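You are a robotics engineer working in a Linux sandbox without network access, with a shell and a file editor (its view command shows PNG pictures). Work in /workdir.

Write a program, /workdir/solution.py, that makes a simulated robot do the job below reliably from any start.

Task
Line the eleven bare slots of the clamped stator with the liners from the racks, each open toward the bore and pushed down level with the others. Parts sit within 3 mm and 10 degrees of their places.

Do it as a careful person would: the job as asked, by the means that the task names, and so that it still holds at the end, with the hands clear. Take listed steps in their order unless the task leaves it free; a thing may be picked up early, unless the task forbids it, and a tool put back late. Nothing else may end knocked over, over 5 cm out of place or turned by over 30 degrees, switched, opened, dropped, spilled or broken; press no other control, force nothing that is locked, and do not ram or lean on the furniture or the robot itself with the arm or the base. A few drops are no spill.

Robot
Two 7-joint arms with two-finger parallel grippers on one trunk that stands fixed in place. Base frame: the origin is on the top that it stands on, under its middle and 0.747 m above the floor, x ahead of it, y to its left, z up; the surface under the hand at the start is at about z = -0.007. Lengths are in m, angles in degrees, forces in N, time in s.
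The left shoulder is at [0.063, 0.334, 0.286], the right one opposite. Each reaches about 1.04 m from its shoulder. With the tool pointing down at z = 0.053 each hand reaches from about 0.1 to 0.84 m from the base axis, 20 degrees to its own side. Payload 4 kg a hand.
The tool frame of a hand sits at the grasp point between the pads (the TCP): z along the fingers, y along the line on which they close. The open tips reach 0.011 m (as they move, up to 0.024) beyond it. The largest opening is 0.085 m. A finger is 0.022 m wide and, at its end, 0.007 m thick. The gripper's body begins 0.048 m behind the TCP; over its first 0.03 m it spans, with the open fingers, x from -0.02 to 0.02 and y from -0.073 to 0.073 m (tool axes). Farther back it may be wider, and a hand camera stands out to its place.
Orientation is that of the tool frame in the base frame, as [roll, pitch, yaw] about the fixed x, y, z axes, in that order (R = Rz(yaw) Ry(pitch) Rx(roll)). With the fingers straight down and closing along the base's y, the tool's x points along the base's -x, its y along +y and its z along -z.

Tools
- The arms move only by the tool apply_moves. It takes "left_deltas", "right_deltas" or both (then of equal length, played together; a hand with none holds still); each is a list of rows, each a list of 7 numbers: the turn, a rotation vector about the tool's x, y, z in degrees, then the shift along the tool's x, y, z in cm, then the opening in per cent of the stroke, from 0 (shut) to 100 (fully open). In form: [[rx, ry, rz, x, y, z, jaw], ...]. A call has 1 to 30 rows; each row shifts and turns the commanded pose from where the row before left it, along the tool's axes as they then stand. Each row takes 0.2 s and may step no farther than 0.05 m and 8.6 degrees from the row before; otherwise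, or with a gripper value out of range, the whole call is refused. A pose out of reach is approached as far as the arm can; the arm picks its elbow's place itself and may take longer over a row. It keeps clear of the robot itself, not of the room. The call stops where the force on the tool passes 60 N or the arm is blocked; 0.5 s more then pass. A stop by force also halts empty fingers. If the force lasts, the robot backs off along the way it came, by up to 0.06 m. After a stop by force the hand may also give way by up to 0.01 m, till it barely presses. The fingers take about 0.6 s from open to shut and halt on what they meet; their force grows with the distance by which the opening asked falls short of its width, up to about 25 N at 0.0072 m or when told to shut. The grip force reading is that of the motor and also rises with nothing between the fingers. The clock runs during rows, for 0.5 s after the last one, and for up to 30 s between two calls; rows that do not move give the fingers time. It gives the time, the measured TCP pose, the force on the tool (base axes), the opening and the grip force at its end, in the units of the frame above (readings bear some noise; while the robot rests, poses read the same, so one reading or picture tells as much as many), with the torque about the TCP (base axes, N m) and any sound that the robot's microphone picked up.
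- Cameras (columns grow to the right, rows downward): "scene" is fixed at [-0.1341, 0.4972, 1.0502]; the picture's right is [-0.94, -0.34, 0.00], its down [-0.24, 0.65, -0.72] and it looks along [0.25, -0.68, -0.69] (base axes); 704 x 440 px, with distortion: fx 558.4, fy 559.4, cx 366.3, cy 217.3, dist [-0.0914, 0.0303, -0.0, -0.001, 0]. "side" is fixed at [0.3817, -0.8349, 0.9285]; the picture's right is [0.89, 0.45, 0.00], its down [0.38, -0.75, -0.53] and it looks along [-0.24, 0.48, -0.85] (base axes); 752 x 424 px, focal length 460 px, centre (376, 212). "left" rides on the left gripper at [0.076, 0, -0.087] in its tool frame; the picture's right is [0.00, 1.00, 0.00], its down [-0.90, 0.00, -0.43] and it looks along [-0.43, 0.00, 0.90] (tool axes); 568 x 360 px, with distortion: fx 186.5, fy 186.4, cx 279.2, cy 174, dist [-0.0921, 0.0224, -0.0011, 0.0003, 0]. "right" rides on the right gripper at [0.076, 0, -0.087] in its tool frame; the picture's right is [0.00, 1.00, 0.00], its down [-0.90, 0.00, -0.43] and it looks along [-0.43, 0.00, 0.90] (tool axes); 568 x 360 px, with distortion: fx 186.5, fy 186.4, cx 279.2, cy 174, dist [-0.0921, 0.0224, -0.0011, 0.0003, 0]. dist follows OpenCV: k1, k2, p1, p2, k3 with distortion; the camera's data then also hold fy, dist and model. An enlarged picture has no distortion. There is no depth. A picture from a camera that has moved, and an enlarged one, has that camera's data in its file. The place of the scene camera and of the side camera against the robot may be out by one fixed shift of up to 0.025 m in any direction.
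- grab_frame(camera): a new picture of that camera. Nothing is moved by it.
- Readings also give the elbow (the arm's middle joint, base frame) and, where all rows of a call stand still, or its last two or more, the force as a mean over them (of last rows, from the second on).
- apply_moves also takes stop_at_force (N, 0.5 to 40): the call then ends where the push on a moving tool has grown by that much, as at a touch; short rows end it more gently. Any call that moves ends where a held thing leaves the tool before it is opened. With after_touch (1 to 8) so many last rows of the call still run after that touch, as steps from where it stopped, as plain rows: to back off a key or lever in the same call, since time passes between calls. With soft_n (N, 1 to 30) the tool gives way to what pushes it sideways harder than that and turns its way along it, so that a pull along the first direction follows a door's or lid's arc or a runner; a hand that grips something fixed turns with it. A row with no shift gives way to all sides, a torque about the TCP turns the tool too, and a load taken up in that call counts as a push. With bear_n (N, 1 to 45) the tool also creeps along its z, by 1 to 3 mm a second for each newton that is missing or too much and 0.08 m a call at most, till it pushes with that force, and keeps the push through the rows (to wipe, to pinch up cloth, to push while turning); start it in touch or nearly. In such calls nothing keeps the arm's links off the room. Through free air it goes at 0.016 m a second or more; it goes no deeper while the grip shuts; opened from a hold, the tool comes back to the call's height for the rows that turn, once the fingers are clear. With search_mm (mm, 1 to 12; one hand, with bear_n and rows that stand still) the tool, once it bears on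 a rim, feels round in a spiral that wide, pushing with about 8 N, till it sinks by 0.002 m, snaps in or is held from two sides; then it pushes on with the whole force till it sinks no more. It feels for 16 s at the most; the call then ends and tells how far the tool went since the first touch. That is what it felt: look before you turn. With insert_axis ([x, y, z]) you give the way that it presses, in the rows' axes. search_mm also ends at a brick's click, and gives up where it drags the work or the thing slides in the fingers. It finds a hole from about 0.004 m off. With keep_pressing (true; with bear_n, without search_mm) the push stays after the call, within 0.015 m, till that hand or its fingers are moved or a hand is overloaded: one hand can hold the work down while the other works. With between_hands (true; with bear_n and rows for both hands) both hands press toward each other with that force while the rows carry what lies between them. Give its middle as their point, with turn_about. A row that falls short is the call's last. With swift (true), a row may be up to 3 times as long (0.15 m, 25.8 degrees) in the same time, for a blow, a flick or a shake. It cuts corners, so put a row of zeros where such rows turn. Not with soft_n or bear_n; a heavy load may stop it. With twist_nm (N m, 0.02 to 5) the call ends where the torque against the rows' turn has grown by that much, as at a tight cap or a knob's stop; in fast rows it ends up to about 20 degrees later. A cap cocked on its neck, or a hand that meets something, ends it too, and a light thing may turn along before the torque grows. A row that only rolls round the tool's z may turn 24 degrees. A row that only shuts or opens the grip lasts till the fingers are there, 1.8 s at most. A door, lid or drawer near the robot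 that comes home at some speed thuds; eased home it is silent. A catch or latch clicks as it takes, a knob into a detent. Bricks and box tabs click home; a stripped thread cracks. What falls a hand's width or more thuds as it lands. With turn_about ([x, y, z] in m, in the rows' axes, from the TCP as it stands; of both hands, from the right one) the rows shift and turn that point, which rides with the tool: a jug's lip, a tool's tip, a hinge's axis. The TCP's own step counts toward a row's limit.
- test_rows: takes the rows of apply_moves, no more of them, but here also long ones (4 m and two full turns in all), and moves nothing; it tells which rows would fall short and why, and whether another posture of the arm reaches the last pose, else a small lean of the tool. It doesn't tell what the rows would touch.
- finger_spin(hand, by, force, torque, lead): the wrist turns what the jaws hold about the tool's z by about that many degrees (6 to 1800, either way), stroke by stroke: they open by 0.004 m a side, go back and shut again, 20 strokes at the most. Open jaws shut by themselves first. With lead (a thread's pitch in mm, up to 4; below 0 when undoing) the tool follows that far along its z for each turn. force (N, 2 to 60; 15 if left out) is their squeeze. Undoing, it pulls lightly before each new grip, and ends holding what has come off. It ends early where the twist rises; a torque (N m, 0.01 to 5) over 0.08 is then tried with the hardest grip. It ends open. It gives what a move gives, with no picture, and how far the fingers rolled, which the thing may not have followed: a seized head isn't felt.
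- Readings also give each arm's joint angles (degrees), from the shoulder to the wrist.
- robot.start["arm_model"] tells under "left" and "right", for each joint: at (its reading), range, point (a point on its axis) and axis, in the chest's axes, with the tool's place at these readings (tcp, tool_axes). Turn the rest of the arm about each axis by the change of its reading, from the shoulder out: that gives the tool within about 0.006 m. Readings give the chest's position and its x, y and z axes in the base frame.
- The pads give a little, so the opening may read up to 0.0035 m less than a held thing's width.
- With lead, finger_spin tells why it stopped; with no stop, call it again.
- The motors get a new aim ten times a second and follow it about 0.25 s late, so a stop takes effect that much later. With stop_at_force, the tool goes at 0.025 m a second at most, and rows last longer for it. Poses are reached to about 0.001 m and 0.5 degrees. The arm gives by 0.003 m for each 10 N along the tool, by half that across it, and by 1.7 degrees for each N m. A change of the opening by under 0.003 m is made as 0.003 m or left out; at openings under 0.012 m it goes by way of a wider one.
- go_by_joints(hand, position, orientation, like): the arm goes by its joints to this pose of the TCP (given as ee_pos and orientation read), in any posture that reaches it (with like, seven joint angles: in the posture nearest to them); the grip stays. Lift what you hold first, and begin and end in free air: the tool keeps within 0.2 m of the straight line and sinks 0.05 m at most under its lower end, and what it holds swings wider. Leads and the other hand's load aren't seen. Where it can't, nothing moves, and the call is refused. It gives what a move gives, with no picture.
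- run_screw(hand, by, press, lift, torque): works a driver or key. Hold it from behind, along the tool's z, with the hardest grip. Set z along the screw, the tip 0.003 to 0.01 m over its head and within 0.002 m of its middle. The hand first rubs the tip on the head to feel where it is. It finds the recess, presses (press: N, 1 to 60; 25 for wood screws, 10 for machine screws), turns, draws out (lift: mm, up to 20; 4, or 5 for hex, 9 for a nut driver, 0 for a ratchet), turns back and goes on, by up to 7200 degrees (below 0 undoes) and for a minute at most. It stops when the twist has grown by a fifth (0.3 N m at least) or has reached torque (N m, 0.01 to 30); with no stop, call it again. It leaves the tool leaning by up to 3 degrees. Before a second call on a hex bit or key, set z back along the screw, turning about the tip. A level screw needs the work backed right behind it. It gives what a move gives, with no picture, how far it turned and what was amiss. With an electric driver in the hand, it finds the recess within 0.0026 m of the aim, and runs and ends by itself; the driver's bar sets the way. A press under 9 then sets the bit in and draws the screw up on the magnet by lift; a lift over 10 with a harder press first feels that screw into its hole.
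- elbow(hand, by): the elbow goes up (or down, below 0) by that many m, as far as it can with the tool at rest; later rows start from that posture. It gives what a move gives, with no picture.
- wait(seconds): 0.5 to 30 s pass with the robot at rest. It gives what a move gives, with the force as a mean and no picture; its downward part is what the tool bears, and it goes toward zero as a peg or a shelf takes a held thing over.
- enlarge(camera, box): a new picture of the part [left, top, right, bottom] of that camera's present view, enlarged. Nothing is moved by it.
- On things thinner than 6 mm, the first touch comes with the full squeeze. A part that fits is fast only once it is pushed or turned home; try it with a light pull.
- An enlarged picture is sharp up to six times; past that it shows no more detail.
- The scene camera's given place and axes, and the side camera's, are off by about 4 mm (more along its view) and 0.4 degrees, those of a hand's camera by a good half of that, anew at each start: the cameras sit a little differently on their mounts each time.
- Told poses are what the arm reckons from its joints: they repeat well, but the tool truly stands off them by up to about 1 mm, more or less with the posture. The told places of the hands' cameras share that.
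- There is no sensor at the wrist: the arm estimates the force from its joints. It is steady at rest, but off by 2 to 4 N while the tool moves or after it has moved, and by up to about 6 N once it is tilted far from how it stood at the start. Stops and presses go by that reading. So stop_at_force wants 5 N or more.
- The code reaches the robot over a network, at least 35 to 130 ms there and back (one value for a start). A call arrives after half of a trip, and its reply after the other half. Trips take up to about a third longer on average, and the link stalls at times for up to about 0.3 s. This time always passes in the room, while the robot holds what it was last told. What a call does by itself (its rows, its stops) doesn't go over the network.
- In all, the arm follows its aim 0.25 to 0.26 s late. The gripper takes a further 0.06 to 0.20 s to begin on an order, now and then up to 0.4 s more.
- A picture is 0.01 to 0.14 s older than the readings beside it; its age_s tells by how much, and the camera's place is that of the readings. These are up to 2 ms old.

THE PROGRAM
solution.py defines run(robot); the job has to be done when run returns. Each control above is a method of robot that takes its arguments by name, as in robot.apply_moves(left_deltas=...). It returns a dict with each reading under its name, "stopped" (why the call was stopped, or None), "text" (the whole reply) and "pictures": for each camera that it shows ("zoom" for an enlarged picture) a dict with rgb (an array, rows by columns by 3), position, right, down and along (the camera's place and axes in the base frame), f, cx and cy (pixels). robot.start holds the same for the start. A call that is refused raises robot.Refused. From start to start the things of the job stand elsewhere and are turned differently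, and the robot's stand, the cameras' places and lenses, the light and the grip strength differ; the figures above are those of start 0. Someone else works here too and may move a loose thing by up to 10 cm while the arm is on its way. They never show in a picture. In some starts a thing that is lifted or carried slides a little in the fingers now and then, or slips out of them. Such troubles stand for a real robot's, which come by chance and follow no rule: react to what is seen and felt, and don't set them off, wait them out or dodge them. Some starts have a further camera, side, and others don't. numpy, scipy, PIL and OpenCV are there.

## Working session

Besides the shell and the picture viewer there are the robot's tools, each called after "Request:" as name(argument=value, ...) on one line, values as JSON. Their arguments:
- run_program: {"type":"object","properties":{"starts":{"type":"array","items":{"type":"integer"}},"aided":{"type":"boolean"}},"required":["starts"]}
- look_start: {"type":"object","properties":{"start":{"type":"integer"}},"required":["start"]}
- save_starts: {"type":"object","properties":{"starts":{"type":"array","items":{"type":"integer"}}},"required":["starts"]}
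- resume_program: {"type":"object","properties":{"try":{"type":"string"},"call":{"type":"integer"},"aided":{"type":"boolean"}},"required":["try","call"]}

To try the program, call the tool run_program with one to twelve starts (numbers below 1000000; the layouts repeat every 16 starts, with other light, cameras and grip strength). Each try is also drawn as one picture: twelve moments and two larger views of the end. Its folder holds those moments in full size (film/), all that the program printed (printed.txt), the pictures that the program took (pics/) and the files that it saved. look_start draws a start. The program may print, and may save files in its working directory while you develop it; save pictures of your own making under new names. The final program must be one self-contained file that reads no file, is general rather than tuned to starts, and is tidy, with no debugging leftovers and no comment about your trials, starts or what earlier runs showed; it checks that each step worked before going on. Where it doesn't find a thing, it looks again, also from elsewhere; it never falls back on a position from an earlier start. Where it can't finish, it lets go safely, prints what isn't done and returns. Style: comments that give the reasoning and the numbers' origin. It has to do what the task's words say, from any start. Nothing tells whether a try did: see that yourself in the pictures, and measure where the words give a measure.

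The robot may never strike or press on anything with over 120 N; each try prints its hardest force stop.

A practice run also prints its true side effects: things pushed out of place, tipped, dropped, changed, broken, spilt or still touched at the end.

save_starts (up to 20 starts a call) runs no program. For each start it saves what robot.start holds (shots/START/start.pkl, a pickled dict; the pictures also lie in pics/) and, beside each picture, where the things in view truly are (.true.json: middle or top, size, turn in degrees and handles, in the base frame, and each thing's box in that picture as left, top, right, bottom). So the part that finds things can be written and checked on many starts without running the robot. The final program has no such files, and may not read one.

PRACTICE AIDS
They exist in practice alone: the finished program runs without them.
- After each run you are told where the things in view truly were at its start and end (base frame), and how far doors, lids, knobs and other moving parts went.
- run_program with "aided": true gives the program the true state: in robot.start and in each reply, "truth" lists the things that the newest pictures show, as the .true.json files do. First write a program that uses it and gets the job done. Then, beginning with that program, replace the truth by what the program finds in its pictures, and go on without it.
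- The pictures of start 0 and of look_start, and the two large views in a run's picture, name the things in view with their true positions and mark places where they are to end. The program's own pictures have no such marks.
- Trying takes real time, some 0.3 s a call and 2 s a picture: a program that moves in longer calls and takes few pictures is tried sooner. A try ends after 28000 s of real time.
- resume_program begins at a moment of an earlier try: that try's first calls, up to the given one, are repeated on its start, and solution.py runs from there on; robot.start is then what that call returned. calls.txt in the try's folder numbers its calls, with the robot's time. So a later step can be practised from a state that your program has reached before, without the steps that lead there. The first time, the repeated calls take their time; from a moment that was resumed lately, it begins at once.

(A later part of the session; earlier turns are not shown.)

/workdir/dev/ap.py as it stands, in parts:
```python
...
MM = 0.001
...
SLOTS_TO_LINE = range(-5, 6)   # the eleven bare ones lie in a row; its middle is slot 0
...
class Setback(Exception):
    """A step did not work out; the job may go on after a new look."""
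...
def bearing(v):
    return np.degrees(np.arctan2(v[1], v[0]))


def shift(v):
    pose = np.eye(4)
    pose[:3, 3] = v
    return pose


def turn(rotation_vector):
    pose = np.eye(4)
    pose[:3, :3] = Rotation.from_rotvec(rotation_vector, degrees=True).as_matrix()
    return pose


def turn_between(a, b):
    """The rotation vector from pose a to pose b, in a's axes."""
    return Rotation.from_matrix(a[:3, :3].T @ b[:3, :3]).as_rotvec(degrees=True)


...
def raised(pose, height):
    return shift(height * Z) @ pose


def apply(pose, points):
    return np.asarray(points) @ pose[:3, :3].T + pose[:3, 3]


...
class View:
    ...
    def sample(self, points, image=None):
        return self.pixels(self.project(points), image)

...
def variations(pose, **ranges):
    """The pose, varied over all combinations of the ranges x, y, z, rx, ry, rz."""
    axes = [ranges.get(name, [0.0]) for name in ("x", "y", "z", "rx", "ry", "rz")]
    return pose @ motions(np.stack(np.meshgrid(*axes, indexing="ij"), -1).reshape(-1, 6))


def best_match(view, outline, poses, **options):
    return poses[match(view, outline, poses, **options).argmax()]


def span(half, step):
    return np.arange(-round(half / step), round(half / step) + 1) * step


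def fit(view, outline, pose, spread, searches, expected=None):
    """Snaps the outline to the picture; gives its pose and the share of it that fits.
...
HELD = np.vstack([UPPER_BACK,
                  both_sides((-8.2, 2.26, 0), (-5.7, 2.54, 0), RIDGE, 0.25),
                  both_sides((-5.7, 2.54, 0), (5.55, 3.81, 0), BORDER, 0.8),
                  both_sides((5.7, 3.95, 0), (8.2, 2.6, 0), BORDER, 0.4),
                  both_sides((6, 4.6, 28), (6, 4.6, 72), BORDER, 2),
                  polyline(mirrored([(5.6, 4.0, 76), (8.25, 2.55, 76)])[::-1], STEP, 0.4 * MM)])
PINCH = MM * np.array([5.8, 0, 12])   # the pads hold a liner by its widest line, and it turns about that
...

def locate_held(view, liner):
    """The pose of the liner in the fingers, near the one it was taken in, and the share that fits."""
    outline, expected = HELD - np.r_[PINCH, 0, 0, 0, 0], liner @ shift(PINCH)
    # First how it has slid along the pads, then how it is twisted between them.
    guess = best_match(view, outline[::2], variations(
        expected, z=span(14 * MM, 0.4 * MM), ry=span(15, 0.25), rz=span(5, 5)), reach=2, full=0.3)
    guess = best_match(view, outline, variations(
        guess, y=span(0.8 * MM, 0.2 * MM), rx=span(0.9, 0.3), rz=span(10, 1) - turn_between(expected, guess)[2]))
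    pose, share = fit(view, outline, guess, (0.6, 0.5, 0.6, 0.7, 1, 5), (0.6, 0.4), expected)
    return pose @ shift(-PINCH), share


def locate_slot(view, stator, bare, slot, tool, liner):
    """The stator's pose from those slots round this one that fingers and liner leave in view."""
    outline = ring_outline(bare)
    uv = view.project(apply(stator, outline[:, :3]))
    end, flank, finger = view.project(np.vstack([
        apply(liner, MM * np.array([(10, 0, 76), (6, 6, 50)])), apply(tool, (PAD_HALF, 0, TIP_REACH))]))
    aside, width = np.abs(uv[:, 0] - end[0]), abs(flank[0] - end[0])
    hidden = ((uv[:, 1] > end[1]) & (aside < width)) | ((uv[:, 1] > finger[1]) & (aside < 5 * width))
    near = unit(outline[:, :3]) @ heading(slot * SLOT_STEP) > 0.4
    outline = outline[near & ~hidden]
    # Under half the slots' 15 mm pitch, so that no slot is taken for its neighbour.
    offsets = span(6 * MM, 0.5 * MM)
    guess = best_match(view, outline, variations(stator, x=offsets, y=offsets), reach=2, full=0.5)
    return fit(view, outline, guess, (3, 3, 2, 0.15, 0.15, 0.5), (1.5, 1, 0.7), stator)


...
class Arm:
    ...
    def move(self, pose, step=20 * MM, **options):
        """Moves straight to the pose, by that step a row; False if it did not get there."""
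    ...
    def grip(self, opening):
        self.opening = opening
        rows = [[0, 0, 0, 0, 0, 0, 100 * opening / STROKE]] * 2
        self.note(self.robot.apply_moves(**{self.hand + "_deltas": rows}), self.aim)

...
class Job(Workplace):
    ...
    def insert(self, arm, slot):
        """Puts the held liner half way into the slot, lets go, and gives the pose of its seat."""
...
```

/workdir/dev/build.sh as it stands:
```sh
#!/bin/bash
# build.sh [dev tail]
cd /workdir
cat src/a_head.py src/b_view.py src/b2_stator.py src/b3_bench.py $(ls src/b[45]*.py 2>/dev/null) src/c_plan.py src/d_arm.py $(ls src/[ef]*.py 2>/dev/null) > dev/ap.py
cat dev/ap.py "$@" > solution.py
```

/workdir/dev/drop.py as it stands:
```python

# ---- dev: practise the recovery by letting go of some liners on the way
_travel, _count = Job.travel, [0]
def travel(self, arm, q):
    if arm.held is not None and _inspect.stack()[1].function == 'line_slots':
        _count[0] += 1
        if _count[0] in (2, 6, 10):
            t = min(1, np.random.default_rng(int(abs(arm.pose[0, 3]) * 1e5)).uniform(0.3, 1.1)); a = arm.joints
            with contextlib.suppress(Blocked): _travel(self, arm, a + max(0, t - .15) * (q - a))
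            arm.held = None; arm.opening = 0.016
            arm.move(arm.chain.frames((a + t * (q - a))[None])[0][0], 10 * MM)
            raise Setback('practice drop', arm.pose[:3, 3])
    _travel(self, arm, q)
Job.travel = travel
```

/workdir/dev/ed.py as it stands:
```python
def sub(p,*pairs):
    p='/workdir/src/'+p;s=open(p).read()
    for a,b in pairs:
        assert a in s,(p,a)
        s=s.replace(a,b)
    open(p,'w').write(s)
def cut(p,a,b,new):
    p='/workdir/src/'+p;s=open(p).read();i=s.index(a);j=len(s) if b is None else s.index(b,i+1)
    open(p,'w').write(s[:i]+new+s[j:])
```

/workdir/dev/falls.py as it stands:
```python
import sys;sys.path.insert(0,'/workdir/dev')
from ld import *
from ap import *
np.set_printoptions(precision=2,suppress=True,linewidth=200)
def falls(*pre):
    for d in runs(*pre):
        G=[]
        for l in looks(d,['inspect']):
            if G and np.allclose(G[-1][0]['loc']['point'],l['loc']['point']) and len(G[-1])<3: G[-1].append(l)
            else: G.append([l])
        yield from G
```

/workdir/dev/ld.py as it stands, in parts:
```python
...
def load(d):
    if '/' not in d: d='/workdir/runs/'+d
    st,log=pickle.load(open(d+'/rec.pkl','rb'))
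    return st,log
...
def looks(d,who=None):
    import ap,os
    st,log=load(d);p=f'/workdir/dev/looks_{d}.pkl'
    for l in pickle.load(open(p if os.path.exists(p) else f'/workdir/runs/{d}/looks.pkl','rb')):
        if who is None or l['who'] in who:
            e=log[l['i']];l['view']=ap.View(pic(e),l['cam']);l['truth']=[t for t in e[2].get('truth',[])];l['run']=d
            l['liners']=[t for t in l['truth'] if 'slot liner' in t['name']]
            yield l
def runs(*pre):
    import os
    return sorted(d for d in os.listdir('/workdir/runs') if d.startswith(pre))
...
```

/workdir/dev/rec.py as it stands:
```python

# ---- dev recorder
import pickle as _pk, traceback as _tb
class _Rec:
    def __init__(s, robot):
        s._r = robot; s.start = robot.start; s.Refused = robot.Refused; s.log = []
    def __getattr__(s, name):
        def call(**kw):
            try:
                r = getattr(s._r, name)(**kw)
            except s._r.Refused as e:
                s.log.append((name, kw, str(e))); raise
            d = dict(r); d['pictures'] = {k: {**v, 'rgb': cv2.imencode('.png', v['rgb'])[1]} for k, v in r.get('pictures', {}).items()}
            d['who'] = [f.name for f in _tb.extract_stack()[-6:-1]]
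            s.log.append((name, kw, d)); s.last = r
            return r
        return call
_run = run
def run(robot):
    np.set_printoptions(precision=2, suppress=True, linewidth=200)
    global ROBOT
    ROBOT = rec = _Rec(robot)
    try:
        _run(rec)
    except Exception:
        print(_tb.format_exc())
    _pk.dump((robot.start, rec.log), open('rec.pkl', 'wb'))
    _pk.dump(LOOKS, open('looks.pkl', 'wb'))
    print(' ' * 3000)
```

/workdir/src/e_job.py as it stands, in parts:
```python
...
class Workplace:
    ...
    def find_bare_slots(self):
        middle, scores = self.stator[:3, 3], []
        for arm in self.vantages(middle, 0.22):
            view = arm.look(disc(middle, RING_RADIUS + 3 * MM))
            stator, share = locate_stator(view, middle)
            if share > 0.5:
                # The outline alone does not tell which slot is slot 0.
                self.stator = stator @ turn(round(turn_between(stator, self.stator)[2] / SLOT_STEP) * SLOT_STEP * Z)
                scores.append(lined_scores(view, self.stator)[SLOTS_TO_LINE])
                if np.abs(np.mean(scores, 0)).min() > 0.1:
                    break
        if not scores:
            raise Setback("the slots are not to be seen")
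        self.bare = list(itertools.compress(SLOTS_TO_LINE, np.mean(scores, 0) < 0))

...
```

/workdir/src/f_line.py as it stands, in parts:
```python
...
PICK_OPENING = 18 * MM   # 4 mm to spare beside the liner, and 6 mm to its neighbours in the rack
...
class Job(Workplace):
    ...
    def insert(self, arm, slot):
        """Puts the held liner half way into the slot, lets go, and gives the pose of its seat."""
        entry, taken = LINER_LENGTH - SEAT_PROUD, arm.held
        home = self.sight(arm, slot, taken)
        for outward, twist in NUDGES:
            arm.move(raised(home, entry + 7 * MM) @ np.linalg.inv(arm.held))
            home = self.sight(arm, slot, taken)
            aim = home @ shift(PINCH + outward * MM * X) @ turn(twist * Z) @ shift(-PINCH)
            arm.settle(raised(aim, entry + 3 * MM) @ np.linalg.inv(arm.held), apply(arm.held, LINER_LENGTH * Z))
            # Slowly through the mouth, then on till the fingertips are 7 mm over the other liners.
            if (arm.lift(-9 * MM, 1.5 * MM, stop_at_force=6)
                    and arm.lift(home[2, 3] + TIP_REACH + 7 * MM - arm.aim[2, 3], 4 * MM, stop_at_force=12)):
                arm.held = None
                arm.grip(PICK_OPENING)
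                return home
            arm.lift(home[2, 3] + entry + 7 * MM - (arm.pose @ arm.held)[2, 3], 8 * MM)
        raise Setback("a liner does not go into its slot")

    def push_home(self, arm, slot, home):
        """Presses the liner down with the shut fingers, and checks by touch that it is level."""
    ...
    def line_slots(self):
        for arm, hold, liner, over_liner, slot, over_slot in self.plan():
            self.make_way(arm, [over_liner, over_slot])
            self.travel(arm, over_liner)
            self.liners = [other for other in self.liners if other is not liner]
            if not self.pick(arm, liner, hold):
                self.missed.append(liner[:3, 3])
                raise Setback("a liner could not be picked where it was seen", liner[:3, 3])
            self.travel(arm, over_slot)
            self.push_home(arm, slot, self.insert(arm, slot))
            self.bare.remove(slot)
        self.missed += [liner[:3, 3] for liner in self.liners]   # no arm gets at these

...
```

View /workdir/pics/m.png

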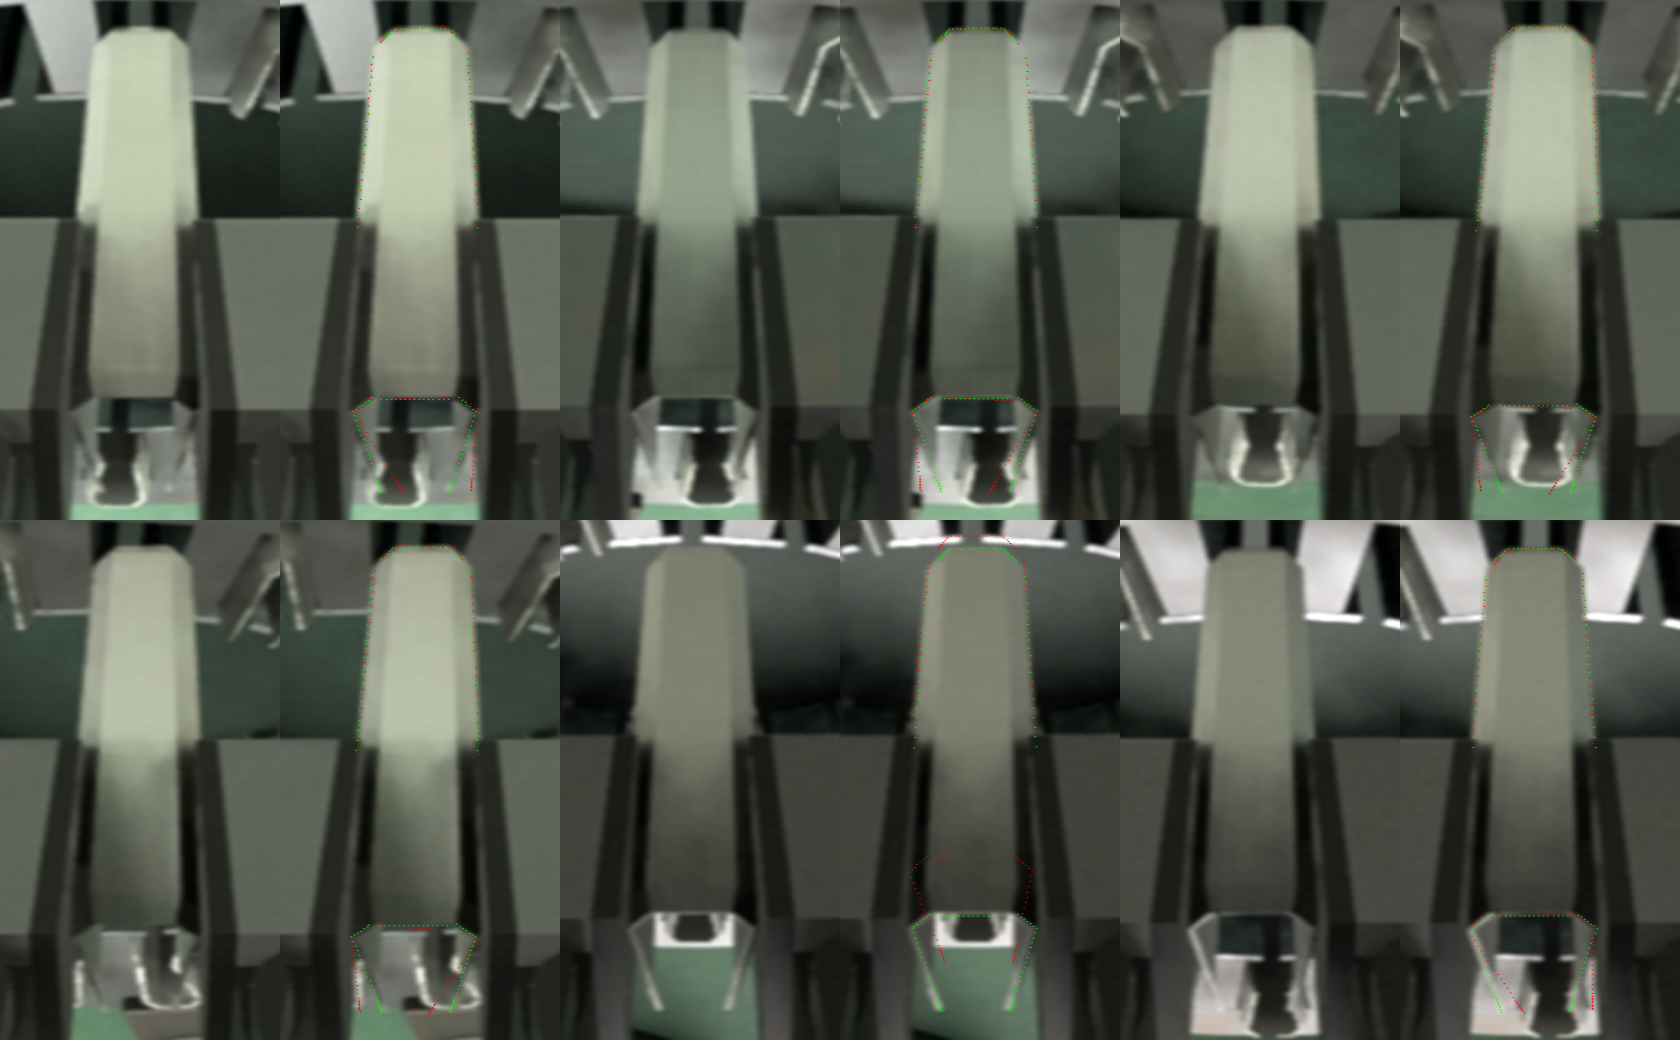

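```bash
cd /workdir/dev && cat > t49.py <<'E'
from falls import *
from multiprocessing import Pool
def one(d):
    out=[]
    for l in looks(d,['sight']):
        v=l['view']; L0=l['loc']['liner']; L,s=locate_held(v,L0)
        if s<.45: continue
        t=min(l['liners'],key=lambda t:np.linalg.norm(t['centre']-apply(L0,.038*Z)))
        tw=-((t['yaw']+90-bearing(L0[:,0])+90)%180-90)
        est=turn_between(L0,L)[2]
        U=L@shift(PINCH)@turn(-est*Z)@shift(-PINCH)
        y=span(5.5,.05); z=np.arange(32,68,.25)
        P=MM*np.stack(np.broadcast_arrays(9,y[:,None],z),-1)
        prof=np.nanmean(v.sample(apply(U,P)),1)
        out.append(dict(run=d,i=l['i'],tw=tw,est=est,prof=prof))
    return out
R=sum(Pool(2).map(one,runs('018','019'),1),[])
pickle.dump(R,open('/tmp/prof.pkl','wb'))
E
timeout 560 python t49.py; cat > t50.py <<'E'
from falls import *
R=pickle.load(open('/tmp/prof.pkl','rb')); R.sort(key=lambda r:r['tw'])
G=np.array([np.linalg.norm(np.gradient(np.log(r['prof']+5),axis=0),axis=1) for r in R])
im=cv2.cvtColor((G*6000).clip(0,255).astype(np.uint8),cv2.COLOR_GRAY2BGR)
for k,r in enumerate(R): im[k,int(110+r['tw']*3)]=(0,255,0); im[k,int(110+r['est']*3)]=(0,0,255)
cv2.imwrite('/workdir/pics/m.png',cv2.resize(im,None,fx=5,fy=3,interpolation=0)); print(len(R))
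E
python t50.py
```

```text
265
```

View /workdir/pics/m.png

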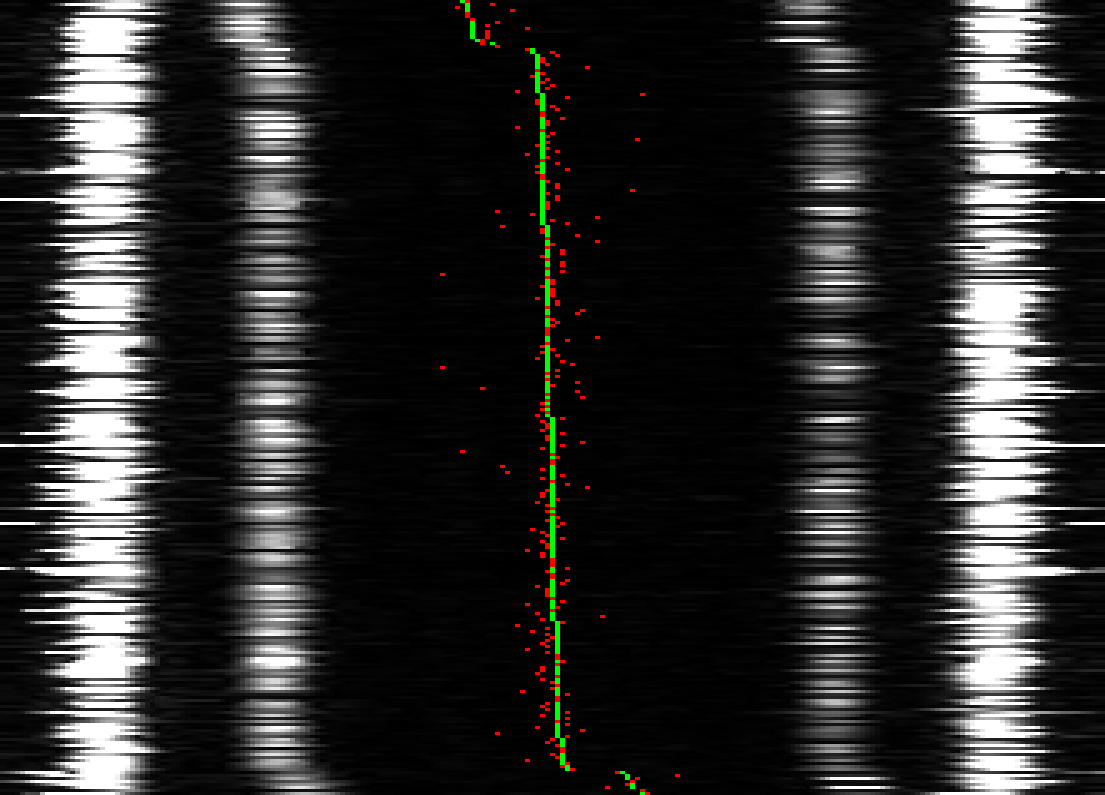

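```bash
cd /workdir/dev && cat > t50.py <<'E'
from falls import *
R=pickle.load(open('/tmp/prof.pkl','rb'))
G=np.array([np.linalg.norm(ndimage.gaussian_filter1d(r['prof'],2,axis=0,order=1),axis=1) for r in R]); y=span(5.5,.05)
tw=np.array([r['tw'] for r in R]); est=np.array([r['est'] for r in R])
for h in (2.75,2.8,2.85):
    D=span(.6,.01); d=np.array([D[(np.interp(D-h,y,g)+np.interp(D+h,y,g)).argmax()] for g in G])
    k=np.polyfit(tw,d,1); e=d/k[0]-tw
    print(h,k*57.3,'fold err sd',e.std().round(2),np.sort(abs(e))[-6:],'old',(est-tw).std().round(2),np.sort(abs(est-tw))[-6:])
print([(R[i]['run'],R[i]['i'],round(tw[i],1),round(est[i],1)) for i in np.argsort(-abs(e))[:5]])
E
python t50.py
```

```text
2.75 [ 2.75 -0.24] fold err sd 1.02 [2.23 2.3  2.45 2.5  2.7  6.43] old 1.48 [5.9  5.98 6.48 6.66 7.01 7.07]
2.8 [2.78 0.33] fold err sd 0.78 [1.65 1.68 1.7  1.88 1.93 6.32] old 1.48 [5.9  5.98 6.48 6.66 7.01 7.07]
2.85 [2.77 1.18] fold err sd 0.95 [2.16 2.23 2.32 2.45 2.71 6.32] old 1.48 [5.9  5.98 6.48 6.66 7.01 7.07]
[('019_start36', 60, np.float64(6.1), np.float64(6.2)), ('018_start17', 613, np.float64(0.4), np.float64(-0.1)), ('018_start12', 257, np.float64(-0.4), np.float64(-0.0)), ('019_start32', 129, np.float64(-0.3), np.float64(-0.2)), ('019_start33', 205, np.float64(5.3), np.float64(5.8))]
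```

```bash
cd /workdir/dev && cat >> t50.py <<'E'
i=np.argmax(abs(e)); print(np.c_[y,G[i]*20][30:75:3].T, np.c_[y,G[i]*20][150:195:3].T)
D=span(.45,.01);S=np.array([np.interp(D-2.8,y,g)+np.interp(D+2.8,y,g) for g in G]); d=D[S.argmax(1)]/2.8*57.3
print(np.sort(S.max(1))[:10]*20, np.sort(abs(d-tw))[-5:],(d-tw).std())
ok=abs(est-d)<2.5; m=np.where(ok,(est+d)/2,d); print((m-tw).std(),np.sort(abs(m-tw))[-5:],(est-tw)[ok].std())
E
python t50.py | tail -7
```

```text
2.85 [2.77 1.18] fold err sd 0.95 [2.16 2.23 2.32 2.45 2.71 6.32] old 1.48 [5.9  5.98 6.48 6.66 7.01 7.07]
[('019_start36', 60, np.float64(6.1), np.float64(6.2)), ('018_start17', 613, np.float64(0.4), np.float64(-0.1)), ('018_start12', 257, np.float64(-0.4), np.float64(-0.0)), ('019_start32', 129, np.float64(-0.3), np.float64(-0.2)), ('019_start33', 205, np.float64(5.3), np.float64(5.8))]
[[-4.   -3.85 -3.7  -3.55 -3.4  -3.25 -3.1  -2.95 -2.8  -2.65 -2.5  -2.35 -2.2  -2.05 -1.9 ]
 [25.1   6.86  2.1   1.32  1.94  1.4   1.13  1.66  2.83  5.17  6.73  7.66  7.44  5.59  3.09]] [[ 2.    2.15  2.3   2.45  2.6   2.75  2.9   3.05  3.2   3.35  3.5   3.65  3.8   3.95  4.1 ]
 [ 1.18  1.27  0.81  0.48  3.12  6.34  8.1   6.86  6.15  8.55  9.79  8.43  4.78  3.41 16.46]]
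[11.87 14.44 19.85 20.41 21.26 24.01 25.15 27.31 29.66 31.43] [1.66 1.69 1.86 1.95 3.14] 0.6993649614640659
0.5902513804803706 [1.66 1.78 1.86 2.06 3.14] 0.7821671461609855
```

```bash
cd /workdir && cp dev/ap.py dev/ap_old.py && cat > /tmp/e5.py <<'E'
import sys; sys.path.insert(0,'/workdir/dev')
from ed import *
cut('b4_liner.py','def locate_held(view, liner):','def locate_slot(','''def fold_twist(view, liner):
    """By how much the liner is twisted from this pose, going by the two folds down its back."""
    # The folds run 2.8 mm to either side, and 2.8 mm before the flanks that placed the liner.
    # They are faint, so the picture is averaged along them.
    across, twists = span(4, 0.05), span(9, 0.2)
    back = MM * np.stack(np.broadcast_arrays(9, across[:, None], np.arange(32, 68, 0.25)), -1)
    shades = np.nan_to_num(view.sample(apply(liner, back))).mean(1)
    change = np.linalg.norm(ndimage.gaussian_filter1d(shades, 2, axis=0, order=1), axis=1)
    return twists[sum(np.interp(2.8 * (side + np.radians(twists)), across, change) for side in (-1, 1)).argmax()]


def locate_held(view, liner):
    """The pose of the liner in the fingers, near the one it was taken in, and the share that fits."""
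    outline, expected = HELD - np.r_[PINCH, 0, 0, 0, 0], liner @ shift(PINCH)
    # First how it has slid along the pads, then how it is twisted between them.
    pose = best_match(view, outline[::2], variations(
        expected, z=span(14 * MM, 0.4 * MM), ry=span(15, 0.25), rz=span(5, 5)), reach=2, full=0.3)
    pose = best_match(view, outline, variations(
        pose, y=span(0.8 * MM, 0.2 * MM), rx=span(0.9, 0.3), rz=[-turn_between(expected, pose)[2]]))
    pose, _ = fit(view, outline, pose, (0.6, 0.5, 0.6, 0.7, 1, 0.01), (0.6, 0.4), expected)
    twist = turn(fold_twist(view, pose @ shift(-PINCH)) * Z)
    pose, share = fit(view, outline, pose @ twist, (0.6, 0.5, 0.6, 0.7, 1, 0.1), (0.4, 0.4), expected @ twist)
    return pose @ shift(-PINCH), share


''')
E
python /tmp/e5.py && dev/build.sh dev/tr.py dev/rec.py; cd dev; cat > t51.py <<'E'
from falls import *
import ap_old
from multiprocessing import Pool
def one(d):
    out=[]
    for l in looks(d,['sight']):
        v=l['view']; L0=l['loc']['liner']
        t=min(l['liners'],key=lambda t:np.linalg.norm(t['centre']-apply(L0,.038*Z))); row=[]
        for f in (ap_old.locate_held,locate_held):
            F,s=f(v,L0)
            row.append([*((t['centre']-apply(F,.038*Z))@F[:3,:3]*1e3),(t['yaw']+180-bearing(F[:,0]))%180-90,s,turn_between(L0,F)[0]])
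        out.append(row)
    return out
R=np.array(sum(Pool(2).map(one,runs('018','019'),1),[]))
for k in (0,1):
    r=R[:,k]; ok=r[:,4]>.45; print(ok.mean(),r[ok].mean(0),r[ok].std(0),np.abs(r[ok]).max(0),np.sort(abs(r[ok,3]))[-6:],np.sort(r[:,4])[:8])
E
timeout 560 python t51.py
```

```text
0.9962406015037594 [ 0.08 -0.    0.08  0.1   0.73  0.08] [0.56 0.5  0.56 1.49 0.07 0.25] [1.87 1.39 4.01 7.07 0.91 0.78] [5.9  5.98 6.48 6.66 7.05 7.07] [0.39 0.49 0.57 0.58 0.59 0.59 0.59 0.59]
0.9924812030075187 [0.08 0.   0.06 0.15 0.71 0.08] [0.56 0.49 0.51 0.79 0.08 0.27] [1.82 1.36 2.33 3.61 0.91 0.81] [2.06 2.08 2.14 2.92 3.5  3.61] [0.39 0.43 0.49 0.49 0.51 0.57 0.57 0.57]
```

```bash
cd /workdir && cat > /tmp/e6.py <<'E'
import sys; sys.path.insert(0,'/workdir/dev')
from ed import *
sub('e_job.py',('''        middle, scores = self.stator[:3, 3], []
''','''        middle, scores = self.stator[:3, 3], []
        # A fallen liner may hide a slot's mouth, so one that was bare has to show a clear rim.
        doubt = 0.3 * np.isin(SLOTS_TO_LINE, self.bare)
'''),('[SLOTS_TO_LINE])','[SLOTS_TO_LINE] - doubt)'))
sub('f_line.py',('''            self.push_home(arm, slot, self.insert(arm, slot))
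            self.bare.remove(slot)
''','''            self.push_home(arm, slot, self.insert(arm, slot))
'''),('''                arm.grip(PICK_OPENING)
''','''                arm.grip(PICK_OPENING)
                self.bare.remove(slot)
'''),('''            arm.move(raised(home, entry + 7 * MM) @ np.linalg.inv(arm.held))
''','''            if not arm.move(raised(home, entry + 7 * MM) @ np.linalg.inv(arm.held), 5 * MM, stop_at_force=12):
                raise Setback("something is in the way over a slot")
'''))
E
python /tmp/e6.py && sed -i 's/uniform(0.3, 1.1)/uniform(0.45, 1.25)/' dev/drop.py && dev/build.sh dev/tr.py dev/drop.py dev/rec.py
```

```text
(no output)
```

Request:
run_program(starts=[41,42,43,45,46,47], aided=true)

```text
start 41: the program ran to its end; ended at 1216 s after 634 calls; force stops 0; side effects: none; picture: runs/020_start41/film.png
truly, at the start (base frame, m): short slot liner middle [0.496, 0.265, 0.046], turned -156.0 degrees; short slot liner middle [0.466, 0.252, 0.046], turned -156.0 degrees; short slot liner middle [0.437, 0.239, 0.046], turned -156.0 degrees; short slot liner middle [0.408, 0.226, 0.046], turned -156.0 degrees; short slot liner middle [0.379, 0.213, 0.046], turned -156.0 degrees; short slot liner middle [0.35, 0.2, 0.046], turned -156.0 degrees; short slot liner middle [0.084, -0.061, 0.046], turned -130.0 degrees; short slot liner middle [0.063, -0.086, 0.046], turned -130.0 degrees; short slot liner middle [0.043, -0.11, 0.046], turned -130.0 degrees; short slot liner middle [0.022, -0.134, 0.046], turned -130.0 degrees; short slot liner middle [0.001, -0.159, 0.046], turned -130.0 degrees; long liner rack middle [0.423, 0.233, 0.015], turned -156.0 degrees; lining leaflet middle [0.5, 0.015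, 0.132], turned -145.0 degrees; yellow capacitor middle [0.72, 0.465, 0.038], turned -136.0 degrees; red fibre washer middle [0.685, 0.501, 0.018], turned -136.0 degrees; long brass nut middle [0.755, 0.429, 0.018], turned -136.0 degrees
truly, at the end (base frame, m): short slot liner middle [0.294, 0.086, 0.05], turned -91.0 degrees; short slot liner middle [0.286, 0.057, 0.05], turned -121.0 degrees; short slot liner middle [0.236, 0.029, 0.05], turned 179.0 degrees; short slot liner middle [0.293, 0.071, 0.05], turned -105.0 degrees; short slot liner middle [0.293, 0.101, 0.05], turned -75.0 degrees; short slot liner middle [0.277, 0.045, 0.05], turned -135.0 degrees; short slot liner middle [0.251, 0.031, 0.05], turned -163.0 degrees; short slot liner middle [0.265, 0.036, 0.05], turned -151.0 degrees; short slot liner middle [0.207, 0.038, 0.05], turned 150.0 degrees; short slot liner middle [0.222, 0.031, 0.05], turned 164.0 degrees; short slot liner middle [0.286, 0.115, 0.05], turned -60.0 degrees

start 42: the program ran to its end; ended at 1462 s after 767 calls; force stops 0; side effects: none; picture: runs/020_start42/film.png
truly, at the start (base frame, m): short slot liner middle [0.279, 0.206, 0.04], turned -102.0 degrees; short slot liner middle [0.272, 0.175, 0.04], turned -102.0 degrees; short slot liner middle [0.266, 0.144, 0.04], turned -102.0 degrees; short slot liner middle [0.26, 0.112, 0.04], turned -102.0 degrees; short slot liner middle [0.253, 0.081, 0.04], turned -102.0 degrees; short slot liner middle [0.247, 0.049, 0.04], turned -102.0 degrees; short slot liner middle [0.245, -0.329, 0.04], turned -107.0 degrees; short slot liner middle [0.235, -0.36, 0.04], turned -107.0 degrees; short slot liner middle [0.226, -0.391, 0.04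], turned -107.0 degrees; short slot liner middle [0.217, -0.421, 0.04], turned -107.0 degrees; short slot liner middle [0.207, -0.452, 0.04], turned -107.0 degrees; lining leaflet middle [0.492, -0.058, 0.126], turned -94.0 degrees; short liner rack middle [0.226, -0.391, 0.009], turned -107.0 degrees; long liner rack middle [0.263, 0.128, 0.009], turned -102.0 degrees
truly, at the end (base frame, m): short slot liner middle [0.286, -0.05, 0.044], turned -20.0 degrees; short slot liner middle [0.323, -0.095, 0.044], turned 101.0 degrees; short slot liner middle [0.31, -0.068, 0.044], turned -49.0 degrees; short slot liner middle [0.318, -0.08, 0.044], turned -65.0 degrees; short slot liner middle [0.368, -0.169, -0.002], turned -169.0 degrees; short slot liner middle [0.324, -0.11, 0.044], turned -94.0 degrees; short slot liner middle [0.276, -0.162, 0.044], turned -171.0 degrees; short slot liner middle [0.313, -0.138, 0.044], turned -125.0 degrees; short slot liner middle [0.303, -0.149, 0.044], turned 43.0 degrees; short slot liner middle [0.291, -0.157, 0.044], turned -155.0 degrees; short slot liner middle [0.321, -0.124, 0.044], turned -108.0 degrees; lining leaflet middle [0.492, -0.058, 0.126], turned -94.0 degrees

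start 43: the program ran to its end; ended at 1975 s after 978 calls; force stops 0; side effects: none; picture: runs/020_start43/film.png
truly, at the start (base frame, m): short slot liner middle [0.038, 0.112, 0.04], turned -30.0 degrees; short slot liner middle [0.066, 0.096, 0.04], turned -30.0 degrees; short slot liner middle [0.094, 0.08, 0.04], turned -30.0 degrees; short slot liner middle [0.121, 0.064, 0.04], turned -30.0 degrees; short slot liner middle [0.149, 0.048, 0.04], turned -30.0 degrees; short slot liner middle [0.177, 0.032, 0.04], turned -30.0 degrees; short slot liner middle [0.392, -0.277, 0.04], turned -59.0 degrees; short slot liner middle [0.409, -0.304, 0.04], turned -59.0 degrees; short slot liner middle [0.425, -0.332, 0.04], turned -59.0 degrees; short slot liner middle [0.442, -0.359, 0.04], turned -59.0 degrees; short slot liner middle [0.458, -0.387, 0.04], turned -59.0 degrees; lining leaflet middle [0.476, 0.027, 0.127], turned -31.0 degrees; short liner rack middle [0.425, -0.332, 0.009], turned -59.0 degrees
truly, at the end (base frame, m): short slot liner middle [0.237, -0.111, 0.044], turned 33.0 degrees; short slot liner middle [0.25, -0.105, 0.044], turned 18.0 degrees; short slot liner middle [0.294, -0.109, 0.044], turned 152.0 degrees; short slot liner middle [0.28, -0.103, 0.044], turned -11.0 degrees; short slot liner middle [0.254, 0.022, 0.018], turned -27.0 degrees; short slot liner middle [0.306, -0.117, 0.044], turned -42.0 degrees; short slot liner middle [0.316, -0.129, 0.044], turned -58.0 degrees; short slot liner middle [0.322, -0.142, 0.044], turned -71.0 degrees; short slot liner middle [0.319, -0.186, 0.044], turned -117.0 degrees; short slot liner middle [0.326, -0.157, 0.044], turned -87.0 degrees; short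 slot liner middle [0.324, -0.172, 0.044], turned -102.0 degrees; short liner rack middle [0.425, -0.332, 0.009], turned -59.0 degrees; end shield bolt middle [0.164, -0.949, 0.223], turned 151.0 degrees; lining leaflet middle [0.476, 0.027, 0.127], turned -31.0 degrees

start 45: the program ran to its end; ended at 995 s after 507 calls; force stops 0; side effects: none; picture: runs/020_start45/film.png
truly, at the start (base frame, m): short slot liner middle [0.288, -0.014, 0.037], turned -79.0 degrees; short slot liner middle [0.295, -0.046, 0.037], turned -79.0 degrees; short slot liner middle [0.301, -0.077, 0.037], turned -79.0 degrees; short slot liner middle [0.307, -0.108, 0.037], turned -79.0 degrees; short slot liner middle [0.313, -0.14, 0.037], turned -79.0 degrees; short slot liner middle [0.32, -0.171, 0.037], turned -79.0 degrees; short slot liner middle [0.276, -0.58, 0.037], turned -68.0 degrees; short slot liner middle [0.288, -0.61, 0.037], turned -68.0 degrees; short slot liner middle [0.3, -0.64, 0.037], turned -68.0 degrees; short slot liner middle [0.313, -0.669, 0.037], turned -68.0 degrees; short slot liner middle [0.325, -0.699, 0.037], turned -68.0 degrees; short liner rack middle [0.3, -0.64, 0.006], turned -68.0 degrees; long liner rack middle [0.304, -0.093, 0.006], turned -79.0 degrees; yellow capacitor middle [0.361, 0.22, 0.029], turned -90.0 degrees; long brass nut middle [0.411, 0.22, 0.009], turned -90.0 degrees
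truly, at the end (base frame, m): short slot liner middle [0.31, -0.334, 0.041], turned -15.0 degrees; short slot liner middle [0.324, -0.341, 0.041], turned -31.0 degrees; short slot liner middle [0.336, -0.35, 0.041], turned -45.0 degrees; short slot liner middle [0.345, -0.362, 0.041], turned -60.0 degrees; short slot liner middle [0.31, -0.446, 0.041], turned 14.0 degrees; short slot liner middle [0.353, -0.39, 0.041], turned -91.0 degrees; short slot liner middle [0.351, -0.375, 0.041], turned -77.0 degrees; short slot liner middle [0.351, -0.405, 0.041], turned -106.0 degrees; short slot liner middle [0.324, -0.44, 0.041], turned -152.0 degrees; short slot liner middle [0.344, -0.419, 0.041], turned -119.0 degrees; short slot liner middle [0.336, -0.431, 0.041], turned -133.0 degrees; lining leaflet middle [0.536, -0.363, 0.124], turned -84.0 degrees; yellow capacitor middle [0.361, 0.22, 0.029], turned -90.0 degrees; black spacer middle [0.311, 0.27, 0.013], turned -90.0 degrees; red fibre washer middle [0.311, 0.22, 0.009], turned -90.0 degrees

start 46: the program ran to its end; ended at 1192 s after 604 calls; force stops 0; side effects: none; picture: runs/020_start46/film.png
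truly, at the start (base frame, m): short slot liner middle [0.226, -0.032, 0.042], turned -56.0 degrees; short slot liner middle [0.244, -0.058, 0.042], turned -56.0 degrees; short slot liner middle [0.262, -0.085, 0.042], turned -56.0 degrees; short slot liner middle [0.28, -0.111, 0.042], turned -56.0 degrees; short slot liner middle [0.298, -0.138, 0.042], turned -56.0 degrees; short slot liner middle [0.316, -0.164, 0.042], turned -56.0 degrees; short slot liner middle [0.227, -0.603, 0.042], turned -74.0 degrees; short slot liner middle [0.236, -0.634, 0.042], turned -74.0 degrees; short slot liner middle [0.245, -0.665, 0.042], turned -74.0 degrees; short slot liner middle [0.253, -0.696, 0.042], turned -74.0 degrees; short slot liner middle [0.262, -0.726, 0.042], turned -74.0 degrees; short liner rack middle [0.245, -0.665, 0.011], turned -74.0 degrees; lining leaflet middle [0.491, -0.324, 0.128], turned -97.0 degrees; long liner rack middle [0.271, -0.098, 0.011], turned -56.0 degrees; long brass nut middle [0.425, 0.232, 0.014], turned -94.0 degrees; yellow capacitor middle [0.375, 0.236, 0.034], turned -94.0 degrees
truly, at the end (base frame, m): short slot liner middle [0.284, -0.313, 0.046], turned -19.0 degrees; short slot liner middle [0.276, -0.424, 0.046], turned 11.0 degrees; short slot liner middle [0.309, -0.33, 0.046], turned -49.0 degrees; short slot liner middle [0.318, -0.342, 0.046], turned -63.0 degrees; short slot liner middle [0.298, -0.32, 0.046], turned -34.0 degrees; short slot liner middle [0.323, -0.372, 0.046], turned -93.0 degrees; short slot liner middle [0.323, -0.357, 0.046], turned -79.0 degrees; short slot liner middle [0.32, -0.387, 0.046], turned -109.0 degrees; short slot liner middle [0.29, -0.42, 0.046], turned -154.0 degrees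; short slot liner middle [0.313, -0.4, 0.046], turned -123.0 degrees; short slot liner middle [0.303, -0.411, 0.046], turned -140.0 degrees; lining leaflet middle [0.492, -0.324, 0.128], turned -97.0 degrees

start 47: the program ran to its end; ended at 1970 s after 976 calls; force stops 0; side effects: none; picture: runs/020_start47/film.png
truly, at the start (base frame, m): short slot liner middle [0.206, 0.231, 0.04], turned -119.0 degrees; short slot liner middle [0.19, 0.203, 0.04], turned -119.0 degrees; short slot liner middle [0.174, 0.175, 0.04], turned -119.0 degrees; short slot liner middle [0.158, 0.147, 0.04], turned -119.0 degrees; short slot liner middle [0.143, 0.12, 0.04], turned -119.0 degrees; short slot liner middle [0.127, 0.092, 0.04], turned -119.0 degrees; short slot liner middle [0.333, -0.268, 0.04], turned -103.0 degrees; short slot liner middle [0.326, -0.299, 0.04], turned -103.0 degrees; short slot liner middle [0.318, -0.33, 0.04], turned -103.0 degrees; short slot liner middle [0.311, -0.361, 0.04], turned -103.0 degrees; short slot liner middle [0.303, -0.392, 0.04], turned -103.0 degrees; lining leaflet middle [0.488, -0.073, 0.126], turned -85.0 degrees; short liner rack middle [0.318, -0.33, 0.009], turned -103.0 degrees; long liner rack middle [0.166, 0.161, 0.009], turned -119.0 degrees
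truly, at the end (base frame, m): short slot liner middle [0.265, -0.06, 0.044], turned -27.0 degrees; short slot liner middle [0.25, -0.054, 0.044], turned -12.0 degrees; short slot liner middle [0.287, -0.079, 0.044], turned -57.0 degrees; short slot liner middle [0.293, -0.093, 0.044], turned -71.0 degrees; short slot liner middle [0.29, -0.137, 0.044], turned -117.0 degrees; short slot liner middle [0.296, -0.108, 0.044], turned -87.0 degrees; short slot liner middle [0.295, -0.123, 0.044], turned -102.0 degrees; short slot liner middle [0.256, -0.165, 0.044], turned -161.0 degrees; short slot liner middle [0.287, 0.133, 0.003], turned -44.0 degrees; short slot liner middle [0.281, -0.149, 0.044], turned -131.0 degrees; short slot liner middle [0.27, -0.159, 0.044], turned -147.0 degrees; yellow capacitor middle [0.272, 0.502, 0.032], turned -87.0 degrees; red fibre washer middle [0.222, 0.499, 0.012], turned -87.0 degrees; lining leaflet middle [0.488, -0.073, 0.126], turned -85.0 degrees
```

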